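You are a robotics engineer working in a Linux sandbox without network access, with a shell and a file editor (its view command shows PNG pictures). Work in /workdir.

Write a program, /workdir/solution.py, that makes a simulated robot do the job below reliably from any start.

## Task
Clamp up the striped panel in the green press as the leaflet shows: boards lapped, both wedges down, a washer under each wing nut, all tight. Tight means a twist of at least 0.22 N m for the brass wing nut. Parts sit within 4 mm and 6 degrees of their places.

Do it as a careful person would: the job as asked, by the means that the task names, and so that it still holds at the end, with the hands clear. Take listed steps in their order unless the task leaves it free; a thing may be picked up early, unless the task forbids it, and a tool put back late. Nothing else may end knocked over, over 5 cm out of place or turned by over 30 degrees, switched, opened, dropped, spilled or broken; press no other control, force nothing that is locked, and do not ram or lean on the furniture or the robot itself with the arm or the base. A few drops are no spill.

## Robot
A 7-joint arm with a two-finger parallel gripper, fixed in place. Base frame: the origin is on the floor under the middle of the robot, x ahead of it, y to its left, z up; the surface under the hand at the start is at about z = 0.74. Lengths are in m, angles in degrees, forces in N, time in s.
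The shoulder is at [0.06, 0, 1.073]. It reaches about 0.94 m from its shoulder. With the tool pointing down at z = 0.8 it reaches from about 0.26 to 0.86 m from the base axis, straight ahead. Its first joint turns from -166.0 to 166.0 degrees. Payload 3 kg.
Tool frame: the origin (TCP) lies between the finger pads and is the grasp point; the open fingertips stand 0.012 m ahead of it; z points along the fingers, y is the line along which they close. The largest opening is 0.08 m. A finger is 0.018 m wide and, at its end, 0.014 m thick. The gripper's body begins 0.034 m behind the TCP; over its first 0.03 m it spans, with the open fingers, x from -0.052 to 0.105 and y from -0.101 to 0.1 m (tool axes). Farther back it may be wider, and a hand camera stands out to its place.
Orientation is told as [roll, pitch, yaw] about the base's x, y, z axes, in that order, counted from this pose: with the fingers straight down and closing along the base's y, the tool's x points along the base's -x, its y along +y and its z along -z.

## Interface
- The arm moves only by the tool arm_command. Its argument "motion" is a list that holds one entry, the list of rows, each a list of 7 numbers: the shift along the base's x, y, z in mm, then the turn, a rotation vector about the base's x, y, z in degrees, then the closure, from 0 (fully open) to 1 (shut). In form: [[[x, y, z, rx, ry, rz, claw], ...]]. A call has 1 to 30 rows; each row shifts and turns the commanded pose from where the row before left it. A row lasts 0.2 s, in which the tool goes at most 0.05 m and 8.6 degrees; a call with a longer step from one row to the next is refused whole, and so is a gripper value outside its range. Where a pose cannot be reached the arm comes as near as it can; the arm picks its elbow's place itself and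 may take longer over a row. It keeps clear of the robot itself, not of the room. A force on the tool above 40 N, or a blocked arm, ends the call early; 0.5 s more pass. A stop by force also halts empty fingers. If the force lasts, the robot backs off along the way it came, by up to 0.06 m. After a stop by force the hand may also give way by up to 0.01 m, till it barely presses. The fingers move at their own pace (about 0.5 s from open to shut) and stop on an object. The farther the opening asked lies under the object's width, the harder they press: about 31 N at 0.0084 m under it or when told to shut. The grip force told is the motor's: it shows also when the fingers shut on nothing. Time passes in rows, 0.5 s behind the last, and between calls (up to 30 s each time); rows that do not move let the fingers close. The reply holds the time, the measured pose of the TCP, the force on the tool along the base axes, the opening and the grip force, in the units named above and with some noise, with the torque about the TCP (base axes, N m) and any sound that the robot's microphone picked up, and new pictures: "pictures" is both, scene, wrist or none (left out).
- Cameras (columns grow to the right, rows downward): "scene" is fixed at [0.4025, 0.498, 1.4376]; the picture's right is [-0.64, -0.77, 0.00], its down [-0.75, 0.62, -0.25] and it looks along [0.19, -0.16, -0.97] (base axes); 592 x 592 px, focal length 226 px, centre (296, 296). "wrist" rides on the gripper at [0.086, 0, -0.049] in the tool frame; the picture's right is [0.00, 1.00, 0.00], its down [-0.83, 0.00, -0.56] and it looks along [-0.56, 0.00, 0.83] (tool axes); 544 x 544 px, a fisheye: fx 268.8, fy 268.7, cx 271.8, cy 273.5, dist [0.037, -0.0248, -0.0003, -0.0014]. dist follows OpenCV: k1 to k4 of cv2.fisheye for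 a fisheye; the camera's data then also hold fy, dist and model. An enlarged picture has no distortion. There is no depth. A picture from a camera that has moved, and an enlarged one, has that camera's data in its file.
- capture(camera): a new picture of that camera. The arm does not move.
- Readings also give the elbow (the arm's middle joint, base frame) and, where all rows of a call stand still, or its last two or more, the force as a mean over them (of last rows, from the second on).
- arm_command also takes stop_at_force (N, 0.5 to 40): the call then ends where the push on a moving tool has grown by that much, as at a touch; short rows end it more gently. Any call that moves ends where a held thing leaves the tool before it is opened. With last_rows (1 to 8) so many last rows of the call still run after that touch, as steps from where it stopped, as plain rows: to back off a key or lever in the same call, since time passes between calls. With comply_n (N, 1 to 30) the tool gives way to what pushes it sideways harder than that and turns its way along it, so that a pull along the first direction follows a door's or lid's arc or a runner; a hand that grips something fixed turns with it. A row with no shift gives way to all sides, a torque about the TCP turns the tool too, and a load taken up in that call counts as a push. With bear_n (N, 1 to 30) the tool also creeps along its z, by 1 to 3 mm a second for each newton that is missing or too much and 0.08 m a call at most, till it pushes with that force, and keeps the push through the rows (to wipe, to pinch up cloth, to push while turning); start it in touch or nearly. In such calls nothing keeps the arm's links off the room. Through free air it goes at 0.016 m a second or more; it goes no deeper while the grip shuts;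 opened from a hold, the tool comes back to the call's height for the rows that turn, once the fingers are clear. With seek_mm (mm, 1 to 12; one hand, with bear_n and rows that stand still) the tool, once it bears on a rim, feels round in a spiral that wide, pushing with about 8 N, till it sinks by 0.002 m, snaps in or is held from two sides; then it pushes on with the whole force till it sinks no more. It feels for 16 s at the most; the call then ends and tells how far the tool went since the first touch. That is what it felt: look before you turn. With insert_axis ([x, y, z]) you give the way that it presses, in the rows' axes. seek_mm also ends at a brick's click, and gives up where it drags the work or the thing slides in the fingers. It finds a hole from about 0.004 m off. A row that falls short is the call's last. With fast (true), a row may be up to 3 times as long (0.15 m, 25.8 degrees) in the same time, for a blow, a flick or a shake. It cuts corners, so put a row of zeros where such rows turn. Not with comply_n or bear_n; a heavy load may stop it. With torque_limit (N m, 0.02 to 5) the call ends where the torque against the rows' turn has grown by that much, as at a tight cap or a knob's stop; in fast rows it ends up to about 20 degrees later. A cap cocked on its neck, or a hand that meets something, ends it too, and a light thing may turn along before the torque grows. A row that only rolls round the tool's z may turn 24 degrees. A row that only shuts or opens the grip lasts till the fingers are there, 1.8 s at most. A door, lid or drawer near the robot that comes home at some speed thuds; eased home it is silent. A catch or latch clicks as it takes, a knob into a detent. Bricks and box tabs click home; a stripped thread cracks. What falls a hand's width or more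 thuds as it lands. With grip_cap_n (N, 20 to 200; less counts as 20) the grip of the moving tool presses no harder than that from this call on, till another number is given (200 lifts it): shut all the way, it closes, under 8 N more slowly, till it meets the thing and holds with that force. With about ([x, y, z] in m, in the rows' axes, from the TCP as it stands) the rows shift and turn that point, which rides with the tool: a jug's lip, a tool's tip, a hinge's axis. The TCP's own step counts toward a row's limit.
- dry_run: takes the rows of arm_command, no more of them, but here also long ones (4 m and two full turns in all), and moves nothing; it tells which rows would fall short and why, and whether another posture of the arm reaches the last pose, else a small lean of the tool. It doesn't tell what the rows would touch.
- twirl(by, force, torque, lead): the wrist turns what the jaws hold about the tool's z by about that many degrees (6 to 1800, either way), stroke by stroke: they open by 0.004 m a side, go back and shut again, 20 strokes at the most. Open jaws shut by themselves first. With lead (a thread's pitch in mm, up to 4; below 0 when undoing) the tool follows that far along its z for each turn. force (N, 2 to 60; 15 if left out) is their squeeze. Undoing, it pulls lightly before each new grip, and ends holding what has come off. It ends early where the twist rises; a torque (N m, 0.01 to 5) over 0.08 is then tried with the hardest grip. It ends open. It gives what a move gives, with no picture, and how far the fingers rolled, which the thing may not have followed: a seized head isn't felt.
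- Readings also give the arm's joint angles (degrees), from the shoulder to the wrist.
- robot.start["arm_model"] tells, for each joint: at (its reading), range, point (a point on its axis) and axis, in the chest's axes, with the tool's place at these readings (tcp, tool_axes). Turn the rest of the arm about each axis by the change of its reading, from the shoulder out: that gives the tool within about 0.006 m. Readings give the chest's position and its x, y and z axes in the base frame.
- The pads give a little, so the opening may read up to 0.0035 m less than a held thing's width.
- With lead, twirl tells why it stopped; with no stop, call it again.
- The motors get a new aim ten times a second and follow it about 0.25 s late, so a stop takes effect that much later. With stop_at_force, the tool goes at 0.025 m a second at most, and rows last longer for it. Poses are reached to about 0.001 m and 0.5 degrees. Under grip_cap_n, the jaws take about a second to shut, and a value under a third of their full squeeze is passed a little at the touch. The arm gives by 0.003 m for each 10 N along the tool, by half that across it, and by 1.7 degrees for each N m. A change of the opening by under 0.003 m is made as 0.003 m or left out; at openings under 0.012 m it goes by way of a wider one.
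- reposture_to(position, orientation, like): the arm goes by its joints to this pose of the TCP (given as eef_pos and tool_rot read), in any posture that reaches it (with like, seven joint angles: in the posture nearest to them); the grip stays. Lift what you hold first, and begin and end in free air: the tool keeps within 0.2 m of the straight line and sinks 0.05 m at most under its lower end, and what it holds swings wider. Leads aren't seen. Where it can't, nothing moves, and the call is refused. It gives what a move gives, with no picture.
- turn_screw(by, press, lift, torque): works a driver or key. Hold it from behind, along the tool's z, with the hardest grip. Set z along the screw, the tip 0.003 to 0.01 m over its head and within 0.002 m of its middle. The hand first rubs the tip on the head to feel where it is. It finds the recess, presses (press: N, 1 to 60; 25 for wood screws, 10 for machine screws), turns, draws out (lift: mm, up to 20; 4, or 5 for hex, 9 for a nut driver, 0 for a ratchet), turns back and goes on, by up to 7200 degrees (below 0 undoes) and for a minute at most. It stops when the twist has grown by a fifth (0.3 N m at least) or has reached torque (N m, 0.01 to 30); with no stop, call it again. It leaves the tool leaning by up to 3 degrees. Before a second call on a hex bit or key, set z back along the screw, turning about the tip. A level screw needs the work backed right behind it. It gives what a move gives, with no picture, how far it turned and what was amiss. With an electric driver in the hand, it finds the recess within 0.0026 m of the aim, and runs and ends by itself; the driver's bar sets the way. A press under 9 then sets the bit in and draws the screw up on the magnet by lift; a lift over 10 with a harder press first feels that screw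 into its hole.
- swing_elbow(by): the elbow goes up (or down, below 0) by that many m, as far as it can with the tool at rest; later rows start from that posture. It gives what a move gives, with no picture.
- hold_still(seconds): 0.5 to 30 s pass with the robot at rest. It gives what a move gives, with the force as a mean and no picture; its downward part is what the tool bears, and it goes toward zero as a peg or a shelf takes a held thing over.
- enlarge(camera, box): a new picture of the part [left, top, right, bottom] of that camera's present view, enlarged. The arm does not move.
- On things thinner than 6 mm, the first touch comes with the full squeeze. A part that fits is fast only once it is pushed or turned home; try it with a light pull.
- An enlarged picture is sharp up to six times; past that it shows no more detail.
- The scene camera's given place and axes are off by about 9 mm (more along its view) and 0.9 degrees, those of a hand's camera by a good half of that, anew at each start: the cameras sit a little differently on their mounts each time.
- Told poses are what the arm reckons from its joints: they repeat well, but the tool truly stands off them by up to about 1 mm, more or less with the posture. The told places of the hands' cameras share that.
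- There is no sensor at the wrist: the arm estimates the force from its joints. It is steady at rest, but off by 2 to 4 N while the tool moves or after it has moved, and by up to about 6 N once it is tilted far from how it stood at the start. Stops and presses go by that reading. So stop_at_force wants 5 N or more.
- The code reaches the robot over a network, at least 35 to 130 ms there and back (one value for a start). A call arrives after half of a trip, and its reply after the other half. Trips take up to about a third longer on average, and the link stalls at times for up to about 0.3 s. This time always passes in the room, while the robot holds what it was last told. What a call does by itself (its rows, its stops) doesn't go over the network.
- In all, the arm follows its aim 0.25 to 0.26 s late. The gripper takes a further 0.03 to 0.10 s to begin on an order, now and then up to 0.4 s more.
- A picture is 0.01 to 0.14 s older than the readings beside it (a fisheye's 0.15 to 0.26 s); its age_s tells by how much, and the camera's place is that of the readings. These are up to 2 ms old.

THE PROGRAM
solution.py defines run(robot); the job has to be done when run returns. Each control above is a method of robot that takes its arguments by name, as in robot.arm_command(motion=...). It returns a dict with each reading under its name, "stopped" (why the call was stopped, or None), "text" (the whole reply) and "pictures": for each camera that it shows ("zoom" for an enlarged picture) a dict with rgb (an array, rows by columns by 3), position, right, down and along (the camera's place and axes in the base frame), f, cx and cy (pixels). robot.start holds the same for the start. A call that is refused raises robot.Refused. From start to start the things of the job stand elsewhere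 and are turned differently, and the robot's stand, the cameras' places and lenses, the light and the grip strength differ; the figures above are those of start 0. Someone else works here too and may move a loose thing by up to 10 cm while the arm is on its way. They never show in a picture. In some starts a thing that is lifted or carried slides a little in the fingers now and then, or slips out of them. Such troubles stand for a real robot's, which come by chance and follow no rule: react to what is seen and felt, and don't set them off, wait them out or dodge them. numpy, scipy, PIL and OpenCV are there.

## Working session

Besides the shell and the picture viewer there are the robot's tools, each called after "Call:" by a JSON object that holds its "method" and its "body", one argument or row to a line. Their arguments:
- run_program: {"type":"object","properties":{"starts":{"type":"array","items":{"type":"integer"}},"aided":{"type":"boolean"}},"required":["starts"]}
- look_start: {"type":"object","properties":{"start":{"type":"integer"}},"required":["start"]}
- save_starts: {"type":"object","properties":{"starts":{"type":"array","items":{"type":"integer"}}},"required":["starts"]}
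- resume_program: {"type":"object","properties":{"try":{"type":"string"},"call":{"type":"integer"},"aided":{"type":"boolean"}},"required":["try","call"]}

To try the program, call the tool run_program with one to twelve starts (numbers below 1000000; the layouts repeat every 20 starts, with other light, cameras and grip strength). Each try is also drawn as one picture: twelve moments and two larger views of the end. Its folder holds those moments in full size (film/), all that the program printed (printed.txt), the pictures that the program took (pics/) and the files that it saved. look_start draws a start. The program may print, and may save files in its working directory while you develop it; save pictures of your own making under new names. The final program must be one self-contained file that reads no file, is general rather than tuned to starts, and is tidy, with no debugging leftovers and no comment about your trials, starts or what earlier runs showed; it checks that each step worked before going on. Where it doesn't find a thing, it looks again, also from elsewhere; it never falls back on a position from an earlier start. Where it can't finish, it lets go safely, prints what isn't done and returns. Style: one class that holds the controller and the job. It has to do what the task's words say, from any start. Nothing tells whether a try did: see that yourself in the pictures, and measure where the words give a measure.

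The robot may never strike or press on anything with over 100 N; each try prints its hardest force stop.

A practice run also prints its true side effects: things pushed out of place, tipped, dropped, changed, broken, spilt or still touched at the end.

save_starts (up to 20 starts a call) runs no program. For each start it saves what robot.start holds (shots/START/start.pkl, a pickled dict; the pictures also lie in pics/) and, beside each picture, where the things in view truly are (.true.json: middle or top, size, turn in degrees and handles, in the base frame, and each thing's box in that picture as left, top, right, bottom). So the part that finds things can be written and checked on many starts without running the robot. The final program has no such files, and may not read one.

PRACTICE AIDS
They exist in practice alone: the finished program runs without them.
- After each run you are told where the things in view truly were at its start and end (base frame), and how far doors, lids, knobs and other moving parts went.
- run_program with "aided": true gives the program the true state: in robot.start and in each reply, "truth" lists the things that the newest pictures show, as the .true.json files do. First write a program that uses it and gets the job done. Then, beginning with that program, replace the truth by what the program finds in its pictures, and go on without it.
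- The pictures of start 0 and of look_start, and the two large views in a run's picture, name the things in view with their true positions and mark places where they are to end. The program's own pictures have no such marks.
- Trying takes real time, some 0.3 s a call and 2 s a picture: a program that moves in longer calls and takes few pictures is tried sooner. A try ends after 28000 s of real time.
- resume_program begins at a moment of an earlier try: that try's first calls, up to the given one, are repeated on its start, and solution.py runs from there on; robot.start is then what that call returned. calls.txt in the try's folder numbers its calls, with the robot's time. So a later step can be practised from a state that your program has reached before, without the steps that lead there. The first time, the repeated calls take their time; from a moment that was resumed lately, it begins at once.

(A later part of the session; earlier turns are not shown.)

```bash
cd /workdir && cat src/h_job.py src/z_run.py
```

```text
    # ------------------------------------------------------------ the panel and the wedges

    def lay_cauls(self, height):
        for y in (56, -56):
            self.install(order("caul", 0, y, height), self.put)

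    def close_panel(self):
        """Pushes the boards that are in the press together, against the fence."""
        boards = [part for part in self.placed if family_of(part.kind) == "board"]
        places = FIRST_BOARD_X + BOARD_PITCH * np.arange(len(boards))
        free = boards[-1].seat[0, 3] / MM + 38
        self.set_opening(0)
        self.travel(self.hand_at(free, 0, 55))
        self.lower(self.hand_at(free, 0, 30.5))
        self.move(self.hand_at(places[-1] + 29.5, 0, 30.5), stride=1.2, rest=2, stop_at_force=10)
        self.move(self.hand_at(free, 0, 30.5), self.hand_at(free, 0, 60), self.hand_at(places[-1], -10, 85),
                  stride=10, rest=2)
        for board, x in zip(boards, places):
            board.seat = pose((x * MM, *board.seat[1:3, 3]))
        self.placed.remove(boards[-1])
        closed = self.see_placed(boards[-1], boards[-1].seat)
        self.count_in(boards[-1])
        return closed

    def lay_panel(self):
        x = FIRST_BOARD_X
        for kind, walnut in PANEL:
            if kind == "last board":
                if not any(self.close_panel() for _ in range(2)):
                    raise Mishap("the boards did not close up")
                x = self.placed[-1].seat[0, 3] / MM + BOARD_PITCH
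            board = self.install(order(kind, x + BOARD_GAP, 0, 23.3, (0,), 9, walnut), self.put)
            x = max(board.seat[0, 3] / MM, x + BOARD_GAP / 2) + BOARD_PITCH

    def put_wedge(self, seat, most_drop):
        part = self.held
        self.insert(seat, most_drop, force=20, short=15 * MM)
        seat = shifted(seat, UP * ((self.tool @ part.in_hand)[2, 3] - (self.press.pose @ seat)[2, 3]))
        self.let_go()
        part.pose = self.press.pose @ seat
        return self.count_in(part)

    def press_wedge(self, wedge):
        """Presses a wedge down with the shut fingers; tells whether it is down."""
        x, y, z = wedge.seat[:3, 3] / MM
        self.set_opening(0)
        self.travel(self.hand_at(x, y, z + 48))
        for past in (5, 8, 10, 11):
            self.move(self.hand_at(x, y, WEDGE_DOWN - past), stride=1.5, rest=2)
            proud = apply(inverse(self.press.pose), self.tool[:3, 3])[2] / MM - WEDGE_DOWN
            self.move(shifted(self.tool, (past + proud + 4) * MM * UP), stride=10, rest=1)
            if proud < 1:
                break
        wedge.seat[2, 3] = (26.5 + max(proud, 0)) * MM
        wedge.pose = self.press.pose @ wedge.seat
        return abs(proud) < 3

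    def set_wedges(self):
        wedges = []
        for y in (22, -22):
            wedges.append(self.install(order("wedge", 97.4, y, 30, most_drop=8), self.put_wedge))
            self.press_wedge(wedges[-1])
        if not all([self.press_wedge(wedge) for wedge in wedges]):
            raise Mishap("a wedge does not go down")

    # ------------------------------------------------------------ the washers and the nuts

    def lay_washers(self):
        for x, y, _ in STUDS / MM:
            self.install(order("washer", x, y, 48.4, range(0, 360, 15), 8), self.put)

    def hand_on(self, nut, yaw, rise=0.0):
        return pose(nut.pose[:3, 3] + UP * (NUT_GRIP + rise), tool_axes(yaw))

    def stroke_start(self, nut):
        """The yaw at which the fingers meet the flats of a nut's hub with room for a stroke."""
        least = heading(nut.pose[:3, 3]) + STROKE_END + 45
        return least + (heading(nut.pose[:3, 0]) - NUT_FLATS - least) % 180

    def come_to_nut(self, nut):
        """Brings the open fingers round a nut that stands on its stud."""
        self.move(shifted(self.tool, 0.03 * UP), stride=12)
        self.lift_elbow()
        self.set_opening(0.03)
        yaw = self.stroke_start(nut)
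        self.travel(self.hand_on(nut, yaw, 0.03), rest=2)
        self.follow_press(self.look(apply(self.tool, block((-60, 90), (-80, 80), (45, 80)) * MM)))
        self.see_nut(nut)
        yaw += wrapped(self.stroke_start(nut) - yaw, 180)
        self.move(self.hand_on(nut, yaw, 0.025))
        self.lower(self.hand_on(nut, yaw, 3 * MM))
        self.set_opening(NUT_SWEEP)

    def grip_nut(self, nut):
        """Winds the open fingers back round a nut and shuts them on its hub."""
        yaw, start = lean_and_yaw(self.tool)[1], self.stroke_start(nut)
        self.command(rows_between(self.tool, self.hand_on(nut, yaw), 5) + roll_rows(start - yaw))
        self.set_opening(0)
        if not 0.014 < self.opening < 0.021:
            raise Mishap("the fingers did not close on a nut's hub")

    def stroke(self, nut, degrees, torque, stride=22.5):
        """Screws the gripped nut on and lets go of it; tells how far it went and whether a torque ended that."""
        start = lean_and_yaw(self.tool)[1]
        degrees = min(degrees, start - heading(self.tool[:3, 3]) - STROKE_END)
        self.command(roll_rows(-degrees, stride), torque_limit=torque)
        resisted, yaw = "torque" in (self.reading["stopped"] or ""), lean_and_yaw(self.tool)[1]
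        self.set_opening(NUT_SWEEP)
        nut.pose = pose(nut.pose[:3, 3] - UP * THREAD_PITCH * (start - yaw) / 360, turn(UP, yaw + NUT_FLATS))
        nut.seat = inverse(self.press.pose) @ nut.pose
        return start - yaw, resisted

    def see_nut(self, nut):
        """Finds a nut on its stud; returns the gap between it and its washer."""
        view = self.look(nut.pose[:3, 3] + block((-22, 22), (-22, 22), (-18, 18)) * MM)
        under = min((part for part in self.placed if part.kind == "washer"), key=lambda part: distance(part, nut))
        others = [part for part in self.fixed if part is not nut]
        guesses = [thing("nut", nut.pose @ pose(rotation=spin)) for spin in spins(UP, range(-60, 61, 5))]
        seen = search(guesses, [view], lattice((1, 1, 2), 1), 1, others)[:3]
        for guess in seen:
            fit(guess, [view], others, reach=2, doubt=spread((0.5, 0.5, 2), (0.1, 0.1, 5)), play=EXACT)
        seen = best_supported(seen)
        washer = thing("washer", pose((*seen.pose[:2, 3], under.pose[2, 3])))
        fit(washer, [view], [seen], reach=1.5, doubt=spread((0.25, 0.25, 1), 0.1), play=EXACT)
        nut.support = seen.support
        if seen.support < 0.35:
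            raise Mishap("a nut does not stand on its stud")
        gap = (seen.pose - (washer if washer.support > 0.4 else under).pose)[2, 3] - NUT_OVER_WASHER
        nut.pose = pose((*nut.pose[:2, 3], under.pose[2, 3] + NUT_OVER_WASHER + gap),
                        turn(UP, heading(seen.pose[:3, 0])))
        nut.seat = inverse(self.press.pose) @ nut.pose
        return gap

    def put_nut(self, seat, most_drop):
        """Starts the held nut on its stud and runs it down till it nearly meets its washer."""
        nut = self.held
        self.insert(shifted(seat, -1.5 * MM * UP), most_drop, short=3.5 * MM)
        nut.pose, self.held = self.press.pose @ seat, None
        self.stroke(nut, 180, NUT_TORQUES[0])
        for _ in range(12):
            gap = self.see_nut(nut)
            if gap < NUT_GAP + 0.25 * MM:
                return self.count_in(nut)
            started = gap < 6.3 * MM
            degrees = min((gap - NUT_GAP) / THREAD_PITCH * 360, 900 if started else 180)
            while degrees > 30:
                self.grip_nut(nut)
                if not started:
                    self.move(shifted(self.tool, -1.5 * MM * UP))
                turned, resisted = self.stroke(nut, degrees, NUT_TORQUES[0])
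                degrees = 0 if resisted else degrees - max(turned, 30)
        raise Mishap("a nut does not run down its stud")

    def tighten(self, nut, torque):
        self.come_to_nut(nut)
        for _ in range(8):
            self.grip_nut(nut)
            _, resisted = self.stroke(nut, 180, torque, stride=6)
            if self.see_nut(nut) < 1.2 * MM and resisted:
                return
        raise Mishap("a nut does not come tight")

    def screw_nuts(self):
        nuts = [self.install(order("nut", x, y, 63.1, range(0, 360, 15), 0), self.put_nut)
                for x, y, _ in STUDS / MM]
        for torque in NUT_TORQUES:
            for nut in nuts:
                self.tighten(nut, torque)

    # ------------------------------------------------------------ the job

    def get_ready(self):
        self.find_press()
        self.locate_leaflet()
        self.take_stock()
        self.furniture += [thing("washer bars", pose((*part.pose[:2, 3], WASHER_BAR_Z))) for part in self.loose
                           if part.kind == "washer" and lowest(part) > MAT_Z + 4 * MM]

    def stand_clear(self):
        with suppress(Mishap, self.robot.Refused):
            self.free_hand()
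        if self.press:
            with suppress(Mishap, self.robot.Refused):
                self.travel(self.hand_at(0, 0, 250))

    def steps(self):
        return [("finding the press and the parts", self.get_ready),
                ("the lower cauls", lambda: self.lay_cauls(8.3)),
                ("the boards", self.lay_panel),
                ("the wedges", self.set_wedges),
                ("the upper cauls", lambda: self.lay_cauls(38.3)),
                ("the washers", self.lay_washers),
                ("the wing nuts", self.screw_nuts)]

    def work(self):
        steps = self.steps()
        try:
            while steps:
                steps[0][1]()
                steps.pop(0)
            print("The panel is clamped up.")
        except (Mishap, self.robot.Refused) as trouble:
            print(f"Stopped because {trouble}. Not done: {', '.join(name for name, _ in steps)}.")
        self.stand_clear()


def run(robot):
    PanelClamper(robot).work()
```

```bash
cd /workdir && cat src/a_geometry.py src/d_find.py
```

```text
"""Clamps up the striped panel in the green press, in the order of the leaflet.

Every part is found by fitting its shape to pictures of the wrist camera, is looked at again in
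the fingers, and is checked in its place before the next one is fetched. Lengths are in m unless
they are multiplied by MM; poses are 4 x 4 matrices in the base frame.
"""
from bisect import bisect_left
from contextlib import suppress
from copy import copy
from itertools import count, product
from types import SimpleNamespace

import cv2
import numpy as np
from scipy.optimize import least_squares
from scipy.spatial import ConvexHull
from scipy.spatial.transform import Rotation

MM = 1e-3
UP = np.array([0.0, 0.0, 1.0])
FINGERS_DOWN = np.diag([-1.0, 1.0, -1.0])
BENCH_Z = 0.74
MAT_Z = BENCH_Z + 0.008
WASHER_BAR_Z = MAT_Z + 0.008
BENCH_HALF_LENGTH = 0.62
FULL_OPENING = 0.08
FINGERTIP = 0.012


# ---------------------------------------------------------------- poses

def pose(position=(0, 0, 0), rotation=np.eye(3)):
    result = np.eye(4)
    result[:3, :3], result[:3, 3] = rotation, position
    return result


def turn(axis, degrees):
    return Rotation.from_rotvec(np.asarray(axis, float) * degrees, degrees=True).as_matrix()


def unit(vector):
    return vector / np.maximum(np.linalg.norm(vector, axis=-1, keepdims=True), 1e-12)


def apply(frame, points):
    return np.asarray(points) @ frame[:3, :3].T + frame[:3, 3]


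def inverse(frame):
    return pose(-frame[:3, :3].T @ frame[:3, 3], frame[:3, :3].T)


def shifted(frame, shift):
    return pose(frame[:3, 3] + shift, frame[:3, :3])


def nudged(frame, step):
    """The frame moved by a shift and a rotation vector, both in its own axes."""
    return frame @ pose(step[:3], Rotation.from_rotvec(step[3:]).as_matrix())


def heading(vector):
    return np.degrees(np.arctan2(vector[1], vector[0]))


def wrapped(degrees, period=360):
    return (degrees + period / 2) % period - period / 2


def angle_between(first, second):
    return np.degrees(np.arccos(np.clip(unit(first) @ unit(second), -1, 1)))


def rotation_between(first, second):
    return turn(unit(np.cross(first, second)), angle_between(first, second))


def tool_axes(yaw, pitch=0.0):
    """Fingers down and the camera looking along yaw; pitch above 0 lifts the camera's side."""
    return turn(UP, yaw) @ turn((0, 1, 0), pitch) @ FINGERS_DOWN


# ---------------------------------------------------------------- shapes (corners in mm)

def block(xs, ys, zs, bevel=0.0, along=2):
    """A box; the bevel runs round its section as seen along the given axis."""
    corners = []
    for signs in np.ndindex(2, 2, 2):
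        corner = np.array([span[side] for span, side in zip((xs, ys, zs), signs)], float)
        for axis in {0, 1, 2} - {along}:
            corners.append(corner + np.eye(3)[axis] * bevel * (1 - 2 * signs[axis]))
    return np.unique(corners, axis=0)


def capped_block(xs, ys, height, bevel=0.8):
    """A box that stands on z = 0, with a bevel round its top."""
    inner = [(low + bevel, high - bevel) for low, high in (xs, ys)]
    return np.vstack([block(xs, ys, (0, height - bevel)), block(*inner, (height, height))])


def lathe(profile, x=0.0, y=0.0, sides=32):
    angles = np.linspace(0, 2 * np.pi, sides, endpoint=False)
    return np.vstack([np.c_[x + r * np.cos(angles), y + r * np.sin(angles), np.full(sides, z)]
                      for r, z in profile])


def prism(profile, half_width):
    return np.array([(x, y, z) for x, z in profile for y in (-half_width, half_width)], float)


def make_shape(pieces, spacing, creased=(), holes=(), most_per_edge=200):
    """A union of convex pieces, with the edge points that a camera may see of it.

    An edge point is a row: place, direction, the normals of its two faces, whether it also shows as
    a crease, and the length (mm) it stands for. Holes are (x, y, z, radius, side) circles across z.
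    """
    corners = [np.asarray(piece) * MM for piece in pieces]
    hulls = [ConvexHull(piece) for piece in corners]
    planes = [np.unique(hull.equations.round(7), axis=0) for hull in hulls]
    rows = []
    for index, (points, hull) in enumerate(zip(corners, hulls)):
        own = []
        normals = hull.equations[:, :3]
        for face, neighbours in enumerate(hull.neighbors):
            for apex, other in enumerate(neighbours):
                flatness = normals[face] @ normals[other]
                if other < face or flatness > 0.99999:
                    continue
                start, end = points[np.delete(hull.simplices[face], apex)]
                length = np.linalg.norm(end - start) / MM
                number = min(int(length / spacing + 0.7), most_per_edge)
                upright = np.abs(normals[[face, other], 2]).min() < 0.01
                crease = index in creased and flatness < (0.8 if upright else 0.6)
                own += [[*(start + (end - start) * (k + 0.5) / number), *unit(end - start),
                         *normals[face], *normals[other], crease, length / number] for k in range(number)]
        own = np.array(own)
        for other, faces in enumerate(planes):
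            if other != index:
                gaps = np.sort(own[:, :3] @ faces[:, :3].T + faces[:, 3]) / MM
                on_top = (np.abs(own[:, 2]) < 0.1 * MM) & (corners[other][:, 2].max() < 0.1 * MM)
                own = own[(gaps[:, -1] > 0.3) | (on_top & (gaps[:, -2] < -0.5))]
        rows.append(own)
    for x, y, z, radius, side in holes:
        for angle in np.linspace(0, 2 * np.pi, 24, endpoint=False):
            out = np.array([np.cos(angle), np.sin(angle), 0])
            place = (np.array([x, y, z]) + radius * out) * MM
            rows.append([[*place, *np.cross(UP, out), 0, 0, side, 0, 0, side, True, radius * np.pi / 12]])
    every = np.vstack(corners)
    edges = np.vstack(rows)
    return SimpleNamespace(corners=corners, planes=planes, edges=edges, points=every,
                           skin=np.vstack([every, edges[:, :3]]),
                           boxes=[(piece.min(0), piece.max(0)) for piece in corners],
                           radius=np.linalg.norm(every, axis=1).max())


STUDS = np.array([(x, y, 62) for x in (132, -132) for y in (56, -56)]) * MM


def press_shape():
    """Origin in the middle of the base's top, x from the fence to the wedge block."""
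    pieces = [block((-155, 155), (-95, 95), (-20, 0)),
              capped_block((-100.2, 100.2), (81, 93.2), 21.5),
              capped_block((-100.2, 100.2), (-93.2, -81), 21.5),
              capped_block((-115.4, -101.2), (-40.2, 40.2), 25.8),
              capped_block((109.5, 120.2), (-42.2, 42.2), 25.8)]
    pieces += [capped_block((102, 113), ys, 25.8)
               for ys in ((-42.2, -33.5), (-10.5, 10.5), (33.5, 42.2))]
    pieces += [lathe([(4, 0), (4, 60), (3.2, 61.8)], x, y, 24) for x, y, _ in STUDS / MM]
    return make_shape(pieces, 2.5)


def board_shape(overhang, tongue):
    """The overhang is on top toward -x, the tongue below toward +x."""
    def slab(stands_out, cut_back):
        end = 11.8 if cut_back else 18
        profile = [(-18, stands_out), (-18 + stands_out, 0), (-18, 5.8), (-16.9, 6.85),
                   (end - 1.1, 6.85), (end, 5.8), (end, 0)]
        return prism(profile, 79.5)
    return make_shape([slab(overhang, tongue), -slab(tongue, overhang)], 0.6, creased=(0, 1),
                      most_per_edge=24)


def wedge_shape():
    """Stands along z, the narrow end down, and tapers across x."""
    def section(inset):
        half = [(10.15 - inset, -26 + inset), (12.45 - inset, 12), (12.65 - inset, 26 - inset)]
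        return half + [(-x, z) for x, z in half]
    return make_shape([np.vstack([prism(section(0), 9.9), prism(section(1.1), 11)])], 1.5)


def nut_shape():
    """Origin in the middle of the hub, the wings up and along x."""
    wing = np.array([(7, -4.2), (13.6, -2.2), (19.5, 6.5), (20.1, 12.8), (17.5, 16.1), (12, 16.1),
                     (6.9, 5.5)])
    pieces = [lathe([(9.55, -5.5), (9.55, 5.5)]), prism(wing, 2.37), prism(wing * (-1, 1), 2.37)]
    return make_shape(pieces, 1.2, creased=(0,),
                      holes=[(0, 0, 5.5 * side, 4.15, side) for side in (1, -1)])


def finger_shape():
    """The finger on the +y side, its pad's face on y = 0. Its edges are those of its front."""
    shape = make_shape([block((-9, 9), (0, 14.4), (-7.5, 12)),
                        [(x, y, z) for x in (-10, 10) for y, z in ((7, -6), (15, -6), (14, -26), (27, -26))],
                        block((-11, 11), (14, 28), (-36, -24))], 2.0)
    tip = [(8.8, y, 10.05, 0, 1, 0) for y in np.arange(1.5, 13, 0.25)]
    sides = [(8.8, y, z, 0, 0, 1) for y in (9.36, 14.35) for z in np.arange(-3, 7, 0.25)]
    shape.marks = np.pad(np.array(tip + sides) * (MM, MM, MM, 1, 1, 1), ((0, 0), (0, 8)))
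    return shape


SHAPES = {
    "finger": finger_shape(),
    "palm": make_shape([block((-30, 20), (-101, 101), (-70, -34))], 50),
    "body": make_shape([block((-32, 32), (-101, 101), (-130, -34)),
                        block((-54, -20), (-50, 50), (-130, -45)),
                        block((30, 103), (-50, 50), (-130, -52))], 6),
    "wrist": make_shape([lathe([(40, -62), (70, -25), (70, 25), (40, 62)], sides=10)], 12),
    "washer bars": make_shape([lathe([(24, -8), (24, -2)], sides=8)], 6),
    "wall": make_shape([block((0, 300), (-900, 900), (0, 900))], 900),
    "leaflet": make_shape([prism([(0, 7), (3, 5), (153, 263), (150, 265)], 210)], 6),
    "mat": make_shape([block((-125, 125), (-165, 165), (-8, 0))], 6),
    "press": press_shape(),
    "caul": make_shape([block((-144.7, 144.7), (-11, 11), (-8, 8), 0.5, along=0)], 1.0, creased=(0,),
                       holes=[(x, 0, 7.6 * side, 4.7, side) for x in (-132, 132) for side in (1, -1)],
                       most_per_edge=50),
    "first board": board_shape(overhang=False, tongue=True),
    "lapped board": board_shape(overhang=True, tongue=True),
    "last board": board_shape(overhang=True, tongue=False),
    "wedge": wedge_shape(),
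    "washer": make_shape([lathe([(12.1, -2), (12.1, 2)], sides=48)], 1.2, creased=(0,),
                         holes=[(0, 0, 2 * side, 4.35, side) for side in (1, -1)]),
    "nut": nut_shape(),
}

NUMBERS = count()


def thing(kind, frame, **more):
    return SimpleNamespace(number=next(NUMBERS), kind=kind, shape=SHAPES[kind], pose=frame, **more)


def gap_between(first, second, most=0.02):
    """About how far two parts are apart, up to a most; below 0 where they overlap."""
    if np.linalg.norm(first.pose[:3, 3] - second.pose[:3, 3]) > first.shape.radius + second.shape.radius + most:
        return most
    for one, other in ((first, second), (second, first)):
        points = apply(inverse(other.pose) @ one.pose, one.shape.skin)
        least, greatest = points.min(0), points.max(0)
        for faces, (low, high) in zip(other.shape.planes, other.shape.boxes):
            if (least < high + most).all() and (greatest > low - most).all():
                beyond = np.maximum(low - points, points - high)
                near = beyond.max(1) < most
                if near.any():
                    outside = np.linalg.norm(np.maximum(beyond[near], 0), axis=1)
                    inside = (points[near] @ faces[:, :3].T + faces[:, 3]).max(1)
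                    most = min(most, np.where(outside > 0, np.maximum(inside, outside), inside).min())
                    if most <= 0:
                        return most
    return most


def distance(first, second):
    """How far the middles of two things are apart, seen from above."""
    return np.linalg.norm((first.pose - second.pose)[:2, 3])


def lowest(part):
    return apply(part.pose, part.shape.points)[:, 2].min()


def height_under(position, parts):
    """The height of the highest surface of the bench or of these parts at a position."""
    height = BENCH_Z
    for part in parts:
        start = apply(inverse(part.pose), (*position[:2], 0))
        for faces in part.shape.planes:
            rise, room = faces[:, :3] @ part.pose[2, :3], -faces[:, 3] - faces[:, :3] @ start
            top = (room[rise > 0.01] / rise[rise > 0.01]).min()
            if (rise * top < room + 0.1 * MM).all():
                height = max(height, top)
    return height


# ---------------------------------------------------------------- the arm

def arm_frames(model, joints):
    """The joints' points and axes, and the tool's pose, in the chest's axes."""
    frame, points, axes = np.eye(4), [], []
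    for point, axis, change in zip(model["point"], model["axis"], joints - model["at"]):
        points.append(apply(frame, point))
        axes.append(frame[:3, :3] @ axis)
        rotation = cv2.Rodrigues(axis * np.radians(change))[0]
        frame = frame @ pose(point - rotation @ point, rotation)
    return np.array(points), np.array(axes), frame @ model["tool"]


def solve_joints(model, target):
    """The elbow-up joint angles that give a tool pose in the chest's axes, or None."""
    low, high = model["range"].T
    azimuth = heading(target[:3, 3] - model["point"][0])
    upright = rotation_between(target[:3, 2], -UP) @ target[:3, :3]
    roll = wrapped(azimuth - heading(-upright[:, 0]) - (low[6] + high[6]) / 2) + (low[6] + high[6]) / 2
    joints = np.array([azimuth, 15, 0, 115, 0, 50, roll], float)
    ease = np.array([1, 1, 0.15, 1, 1, 1, 1])
    for _ in range(40):
        points, axes, tool = arm_frames(model, joints)
        spin = cv2.Rodrigues(target[:3, :3] @ tool[:3, :3].T)[0].ravel()
        error = np.r_[target[:3, 3] - tool[:3, 3], 0.3 * spin]
        if np.linalg.norm(error) < 0.3 * MM:
            return joints
        jacobian = np.c_[np.cross(axes, tool[:3, 3] - points), 0.3 * axes].T * ease
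        step = np.degrees(ease * (jacobian.T @ np.linalg.solve(
            jacobian @ jacobian.T + 1e-4 * np.eye(6), error)))
        joints = np.clip(joints + step * min(1, 25 / np.abs(step).max()), low + 3, high - 3)
    return None


# ---------------------------------------------------------------- finding things

def ground_grid(centre, half, step, height):
    ticks = np.arange(-half, half, step)
    xs, ys = np.meshgrid(ticks + centre[0], ticks + centre[1])
    return np.dstack([xs, ys, np.full_like(xs, height)])


def log_colours(rgb):
    return np.log(cv2.GaussianBlur(rgb.astype(np.float32), (0, 0), 1) + 6)


def is_green(colours):
    red, green, blue = np.moveaxis(colours, -1, 0)
    return (green - 0.7 * red - 0.3 * blue > 0.075) & (green > blue + 0.1) & (green > red - 0.05)


def green_base(pictures, centre, half):
    """The rough pose of the press's green base, its y pointing away from the robot, or None."""
    step, best, least = 4 * MM, None, 0.08
    grid = ground_grid(centre, half, step, BENCH_Z + 20 * MM)
    for picture in pictures:
        where = picture_pixels(picture, apply(inverse(camera_pose(picture)), grid))
        mask = is_green(log_colours(sample(picture["rgb"], where, 0))).astype(np.uint8)
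        mask = cv2.morphologyEx(mask, cv2.MORPH_CLOSE, np.ones((7, 7), np.uint8))
        for outline in cv2.findContours(mask, cv2.RETR_EXTERNAL, cv2.CHAIN_APPROX_NONE)[0]:
            middle, sides, angle = cv2.minAreaRect(outline)
            misfit = np.abs(np.sort(sides) * step - (0.19, 0.31)).sum()
            if misfit < least:
                place = grid[0, 0] + np.r_[middle, 0] * step
                across = heading(place) + wrapped(angle + 90 * (sides[0] > sides[1]) - heading(place), 180)
                best, least = pose(place, turn(UP, across - 90)), misfit
    return best


def press_in(view, rough):
    guesses = [thing("press", rough @ pose(rotation=turn(UP, angle))) for angle in (-2, 0, 2)]
    press = search(guesses, [view], lattice((24, 24, 0), 3), 3, others=())[0]
    fit(press, [view], reach=6, doubt=spread(8, (1, 1, 2)))
    return press


def best_supported(parts):
    return max(parts, key=lambda part: part.support)


def calibrate(rough, views, mount):
    """The press and the camera's mount that fit views of the press and the fingers."""
    press = best_supported(press_in(views[0], rough @ pose(rotation=turn(UP, angle)))
                           for angle in (0, 180))
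    seen = [press_in(view, press.pose) for view in views]
    pairs = [(view.tool, inverse(view.camera) @ one.pose) for view, one in zip(views, seen)
             if one.support > 0.8 * press.support]

    def misfit(steps):
        corners = press.shape.corners[0]
        target = apply(nudged(press.pose, steps[:6]), corners)
        gaps = [apply(tool @ nudged(mount, steps[6:]) @ relative, corners) - target
                for tool, relative in pairs]
        return np.r_[np.ravel(gaps), 0.2 * steps[6:9]] / MM

    steps = least_squares(misfit, np.zeros(12), x_scale=MM, loss="soft_l1").x
    press.pose, mount = nudged(press.pose, steps[:6]), nudged(mount, steps[6:])
    for reach, with_fingers in ((3, False), (3.5, True)):
        for view in views:
            view.camera = view.tool @ mount
        mount = nudged(mount, fit(press, views, reach=reach, doubt=spread(5, 1),
                                  mount_doubt=spread(5, 0.7), with_fingers=with_fingers))
    return press, mount


def mark_foreground(view, material, centre, known):
    """Marks what stands out from the grey bench as this material, save the hand and known parts."""
    colours = log_colours(view.rgb)
    covered = silhouette(view, hand_parts(view.tool, view.opening) + known)
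    view.clear = 1 - cv2.dilate(covered, np.ones((5, 5), np.uint8)).astype(np.float32)
    span = min(0.17, np.linalg.norm(view.camera[:3, 3] - centre) * len(covered) / view.f / 2)
    where = project(view, ground_grid(centre, span, span / 40, BENCH_Z))
    bench = np.exp(sample(colours, where)[sample(view.clear * ~is_green(colours), where, 0) > 0.99])
    if len(bench) < 100:
        bench = np.full((1, 3), 130.0)
    tint = bench[:, 0] - bench[:, 2]
    bench = bench[tint <= np.percentile(tint, 45)]
    view.light = colours.mean(2)
    view.tint = colours - np.median(np.log(bench), axis=0).astype(np.float32)
    red, green, blue = np.moveaxis(view.tint, -1, 0)
    bright = np.clip((np.exp(view.light) - np.percentile(bench.mean(1), 85) - 15) / 35, 0, 1)
    warm = np.clip((red - blue - 0.1) / 0.2, 0, 1)
    yellow = np.clip((green - blue - 1.2 * np.abs(red - green) - 0.04) / 0.2, 0, 1)
    strength = {"wood": warm + bright, "steel": bright - warm - yellow, "brass": yellow + 0.7 * (warm + bright)}
    view.foreground = (np.clip(strength[material], 0, 1) * view.clear).astype(np.float32)
    view.foreground[is_green(colours) & (red < green - 0.08)] = 0


def foreground_map(views, grid):
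    """The foreground that the views agree on, at the height of a grid."""
    layers = []
    for view in views:
        where = project(view, grid)
        filled = cv2.morphologyEx(sample(view.foreground, where), cv2.MORPH_CLOSE,
                                  cv2.getStructuringElement(cv2.MORPH_ELLIPSE, (5, 5)))
        layers.append(np.where(sample(view.clear, where, 0) > 0.99, filled, 2))
    least = np.min(layers, axis=0)
    return np.where(least < 2, least, 0).astype(np.float32)


def patches(views, centre, half, height, sizes):
    """Places and headings of foreground patches of about these sizes (mm), the clearest first."""
    step = 2.0
    grid = ground_grid(centre, half, step * MM, height)
    image = foreground_map(views, grid)
    pivot = ((len(image) - 1) / 2,) * 2
    best, headings = np.zeros_like(image), np.zeros_like(image)
    for length, width in sizes:
        cells = int(length / step), int(width / step)
        for angle in np.arange(0, 180, min(30, 450 / length)):
            matrix = cv2.getRotationMatrix2D(pivot, angle, 1)
            level = cv2.warpAffine(image, matrix, image.shape)
            inside = cv2.blur(level, (cells[0] - 1 | 1, cells[1] - 1 | 1))
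            strips = cv2.blur(level, (3, cells[1] | 1)), cv2.blur(level, (cells[0] | 1, 3))
            round_about = [np.roll(strip, side * (count // 2 + 3), axis)
                           for strip, count, axis in zip(strips, cells, (1, 0)) for side in (1, -1)]
            contrast = inside - 0.5 * np.mean(round_about, axis=0) - 0.3 * np.max(round_about, axis=0)
            contrast = cv2.warpAffine(contrast, matrix, image.shape, flags=cv2.WARP_INVERSE_MAP | 1)
            headings[contrast > best] = angle
            best = np.maximum(best, contrast)
    found = []
    while best.max() > 0.25 and len(found) < 12:
        row, column = np.unravel_index(best.argmax(), best.shape)
        frame = pose(grid[row, column], turn(UP, headings[row, column]))
        found.append(SimpleNamespace(pose=frame, score=best[row, column]))
        local = np.abs(apply(inverse(frame), grid)) / MM
        best[(local[..., 0] < 0.6 * length + 8) & (local[..., 1] < 0.6 * width + 8)] = 0
    return found


def find_mat(views, near):
    """The mat near a pose: it is a little lighter than the bench. Wood must be marked in the views."""
    step, best, mat = 2 * MM, 0.0, None
    flat = ground_grid((0, 0), 0.26, step, 0)
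    size = np.ptp(SHAPES["mat"].points, axis=0)
    bare = [np.where(cv2.erode(view.clear * (view.foreground < 0.2), np.ones((5, 5))), view.light, np.nan)
            for view in views]
    for angle in np.arange(-10, 10.1, 0.5):
        frame = near @ pose(rotation=turn(UP, angle))
        lights = np.array([sample(light, project(view, apply(frame, flat)), np.nan)
                           for view, light in zip(views, bare)])
        score, shift = 0.0, np.zeros(3)
        for axis, rows in enumerate((lights, lights.transpose(0, 2, 1))):
            slopes = np.ma.masked_invalid(rows[:, 70:-70:2, 2:] - rows[:, 70:-70:2, :-2])
            rises = np.ma.median(slopes, axis=(0, 1)).filled(0) * np.minimum(slopes.count((0, 1)) / 40, 1)
            rises += 5 * np.clip(slopes.filled(0), -0.15, 0.15).mean((0, 1))
            span = round(size[axis] / step)
            pairs = rises[:-span] - rises[span:]
            score, shift[axis] = score + pairs.max(), flat[0, pairs.argmax() + 1, 0] + size[axis] / 2
        if score > best:
            best, mat = score, thing("mat", frame @ pose(shift), support=score)
    return mat


def find_leaflet(view, near):
    """The leaflet that stands about at a pose, leaning toward its x, or None."""
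    mark_foreground(view, "wood", near[:3, 3], [])
    guesses = [thing("leaflet", near @ pose(rotation=turn(UP, angle))) for angle in range(-21, 22, 3)]
    leaflet = search(guesses, [view], lattice((150, 150, 0), 7.5), 7.5)[0]
    fit(leaflet, [view], reach=12, doubt=spread((10, 10, 2), (1, 1, 3)))
    return leaflet if leaflet.support > 0.3 else None


def spins(axis, angles):
    return [turn(axis, angle) for angle in angles]


def all_attitudes(step, period):
    """Rotations about step degrees apart, for a shape that repeats after period degrees round its z."""
    attitudes = []
    for tilt in np.arange(0, 181, step):
        count = max(1, round(360 * np.sin(np.radians(tilt)) / step))
        attitudes += [turn(UP, way) @ turn((1, 0, 0), tilt) @ turn(UP, roll)
                      for way in np.arange(count) * 360 / count for roll in np.arange(0, period, step)]
    return attitudes


def bar_attitudes(rolls, pitches, yaws=(0,)):
    """Attitudes of a bar that lies about along x."""
    return list(Rotation.from_euler("xyz", list(product(rolls, pitches, yaws)), degrees=True).as_matrix())


def family(kinds, count, least_support, material, sizes, height, attitudes, look_alikes=(np.eye(3),)):
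    return SimpleNamespace(**locals())


# Sizes are those of a part's patch from above, at its height over the bench (mm). Attitudes are
# tried in sets, the likeliest first. Look-alikes are turns after which a part looks much the same.
FAMILIES = {
    "caul": family(["caul"], 4, 0.42, "wood", [(290, 22)], 18,
                   [bar_attitudes([0], [0], np.arange(-4, 4.1, 0.5)),
                    bar_attitudes(range(-75, 91, 15), range(-4, 5, 2), range(-2, 3))]),
    "board": family(["lapped board", "first board", "last board"], 6, 0.36, "wood", [(160, 34)], 18,
                    [[attitude @ spin for attitude in bar_attitudes(*ranges) for spin in spins(UP, (90, -90))]
                     for ranges in (([0], [0], range(-6, 7)), (range(-40, 41, 10), (-4, 0, 4), (-2, 0, 2)))],
                    spins(UP, (0, 180))),
    "wedge": family(["wedge"], 2, 0.52, "wood", [(48, 22), (22, 22)], 23,
                    [spins(UP, range(0, 90, 10))
                     + [spin @ turn((0, 1, 0), 90) for spin in spins(UP, range(0, 180, 10))],
                     [attitude for attitude in all_attitudes(15, 90) if attitude[2, 2] > -0.1]],
                    [spin @ end for spin in spins(UP, (0, 90)) for end in spins((1, 0, 0), (0, 180))]),
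    "washer": family(["washer"], 4, 0.5, "steel", [(22, 22)], 19,
                     [[np.eye(3)], [attitude for attitude in all_attitudes(15, 1) if attitude[2, 2] > 0.4]]),
    "nut": family(["nut"], 4, 0.42, "brass", [(34, 14), (20, 20)], 15,
                  [spins(UP, range(0, 180, 10))
                   + [spin @ turn((1, 0, 0), 120) for spin in spins(UP, range(0, 360, 10))],
                   all_attitudes(20, 180)]),
}


def resting(kind, position, attitude, level):
    """A part over a position, its lowest point on a level."""
    depth = (SHAPES[kind].points @ attitude[2]).min()
    return thing(kind, pose((*position[:2], level - depth), attitude))


def identify(group, rough, levels, views, others):
    """The part of a family that close views show near a rough pose, resting on one of the levels."""
    step, fitted = 3, []
    shifts = np.vstack([lattice((12, 12, 0), step) + UP * (level - levels[0]) for level in levels])
    for attitudes, doubt in zip(group.attitudes, (spread((10, 10, 0.3), (0.1, 0.1, 20)), spread(10, 20))):
        guesses = [resting(kind, rough[:3, 3], rough[:3, :3] @ attitude, levels[0])
                   for kind in group.kinds for attitude in attitudes]
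        leaders = []
        for guess in search(guesses, views, shifts, step):
            if len(leaders) < 3 and all(np.trace(guess.pose[:3, :3].T @ other.pose[:3, :3]) < 2.98
                                        for other in leaders):
                leaders.append(guess)
        for guess in leaders:
            fit(guess, views, others, reach=4, doubt=doubt)
        lead = best_supported(leaders)
        variants = [thing(kind, lead.pose @ pose(rotation=twist))
                    for kind in group.kinds for twist in group.look_alikes]
        for variant in variants:
            fit(variant, views, others, reach=3)
        fitted += variants
        if best_supported(fitted).support > 0.7:
            break
    part = best_supported(fitted)
    if part.kind in ("caul", "washer") and part.pose[2, 2] < 0:
        part.pose = part.pose @ pose(rotation=turn((1, 0, 0), 180))
    return part


def relocate(part, view, others, pivot, twists, reaches, doubts):
    """Finds a part near its known pose in one view. The farther off a pose is, the better it must fit.

    It is sought turned by the twists and shifted within the reaches (mm), in the axes of the pivot.
    The two doubts are those of a part that has stayed and of one that has not. Tells whether it stayed.
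    """
    axes, expected = pivot[:3, :3], inverse(pivot) @ part.pose
    guesses = [thing(part.kind, pivot @ pose(rotation=twist) @ expected) for twist in twists]
    guesses = [thing(part.kind, part.pose), thing(part.kind, part.pose),
               *search(guesses, [view], lattice(reaches, 1.5) @ axes.T, 1.5, others)[:4]]
    for index, guess in enumerate(guesses):
        fit(guess, [view], others, reach=2.5, doubt=doubts[index > 0], play=EXACT, axes=axes)
        change = inverse(pivot) @ guess.pose @ inverse(expected)
        off = np.linalg.norm(change[:3, 3]) / MM + np.degrees(Rotation.from_matrix(change[:3, :3]).magnitude())
        guess.merit = guess.support - (index > 0) * min(0.02 + 0.005 * off, 0.12)
    best = max(guesses, key=lambda guess: guess.merit)
    part.pose, part.support = best.pose, best.support
    return best is guesses[0]


def is_walnut(board, views):
    """Walnut is redder for its brightness than pale wood."""
    face = apply(board.pose, lattice((8, 60, 0), 4) + (-3 * MM, 0, 7 * MM))
    tints = np.vstack([sample(view.tint, project(view, face)[None])[0] for view in views])
    red, green, _ = np.median(tints, axis=0)
    return red - green > 0.06 + 0.2 * max(green, 0)


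def has_plain_top(board, views, others):
    """Whether a board's top runs out to its +x side, where the others have their tongue."""
    rims = [thing(kind, board.pose) for kind in ("last board", "lapped board")]
    for rim in rims:
        rim.shape = copy(rim.shape)
        rim.shape.edges = rim.shape.edges[(rim.shape.edges[:, :3:2] > (10 * MM, 5 * MM)).all(1)]
        fit(rim, views, others, reach=1, doubt=spread(0.3, 0.1))
    return rims[0].support > rims[1].support + 0.35


def overhang_evidence(board, view, side=-1):
    """Above 0 if a view shows a notch under this side of the board's near end, below 0 if solid wood."""
    behind = apply(inverse(board.pose), view.camera[:3, 3])[1]
    middles = np.array([(side * x, np.copysign(79.5, behind), -3.3) for x in (9, 14.7)]) * MM
    spots = project(view, apply(board.pose, middles[:, None] + lattice((1.3, 0, 1.6), 0.4)))
    if abs(behind) < 0.13 or sample(view.clear, spots, 0).min() < 0.99:
        return 0.0
    inner, outer = sample(view.layers[0], spots).mean(1)
    return min(np.linalg.norm(inner - outer) - 1.3, 1.0)


def family_of(kind):
    return next(name for name, group in FAMILIES.items() if kind in group.kinds)
```

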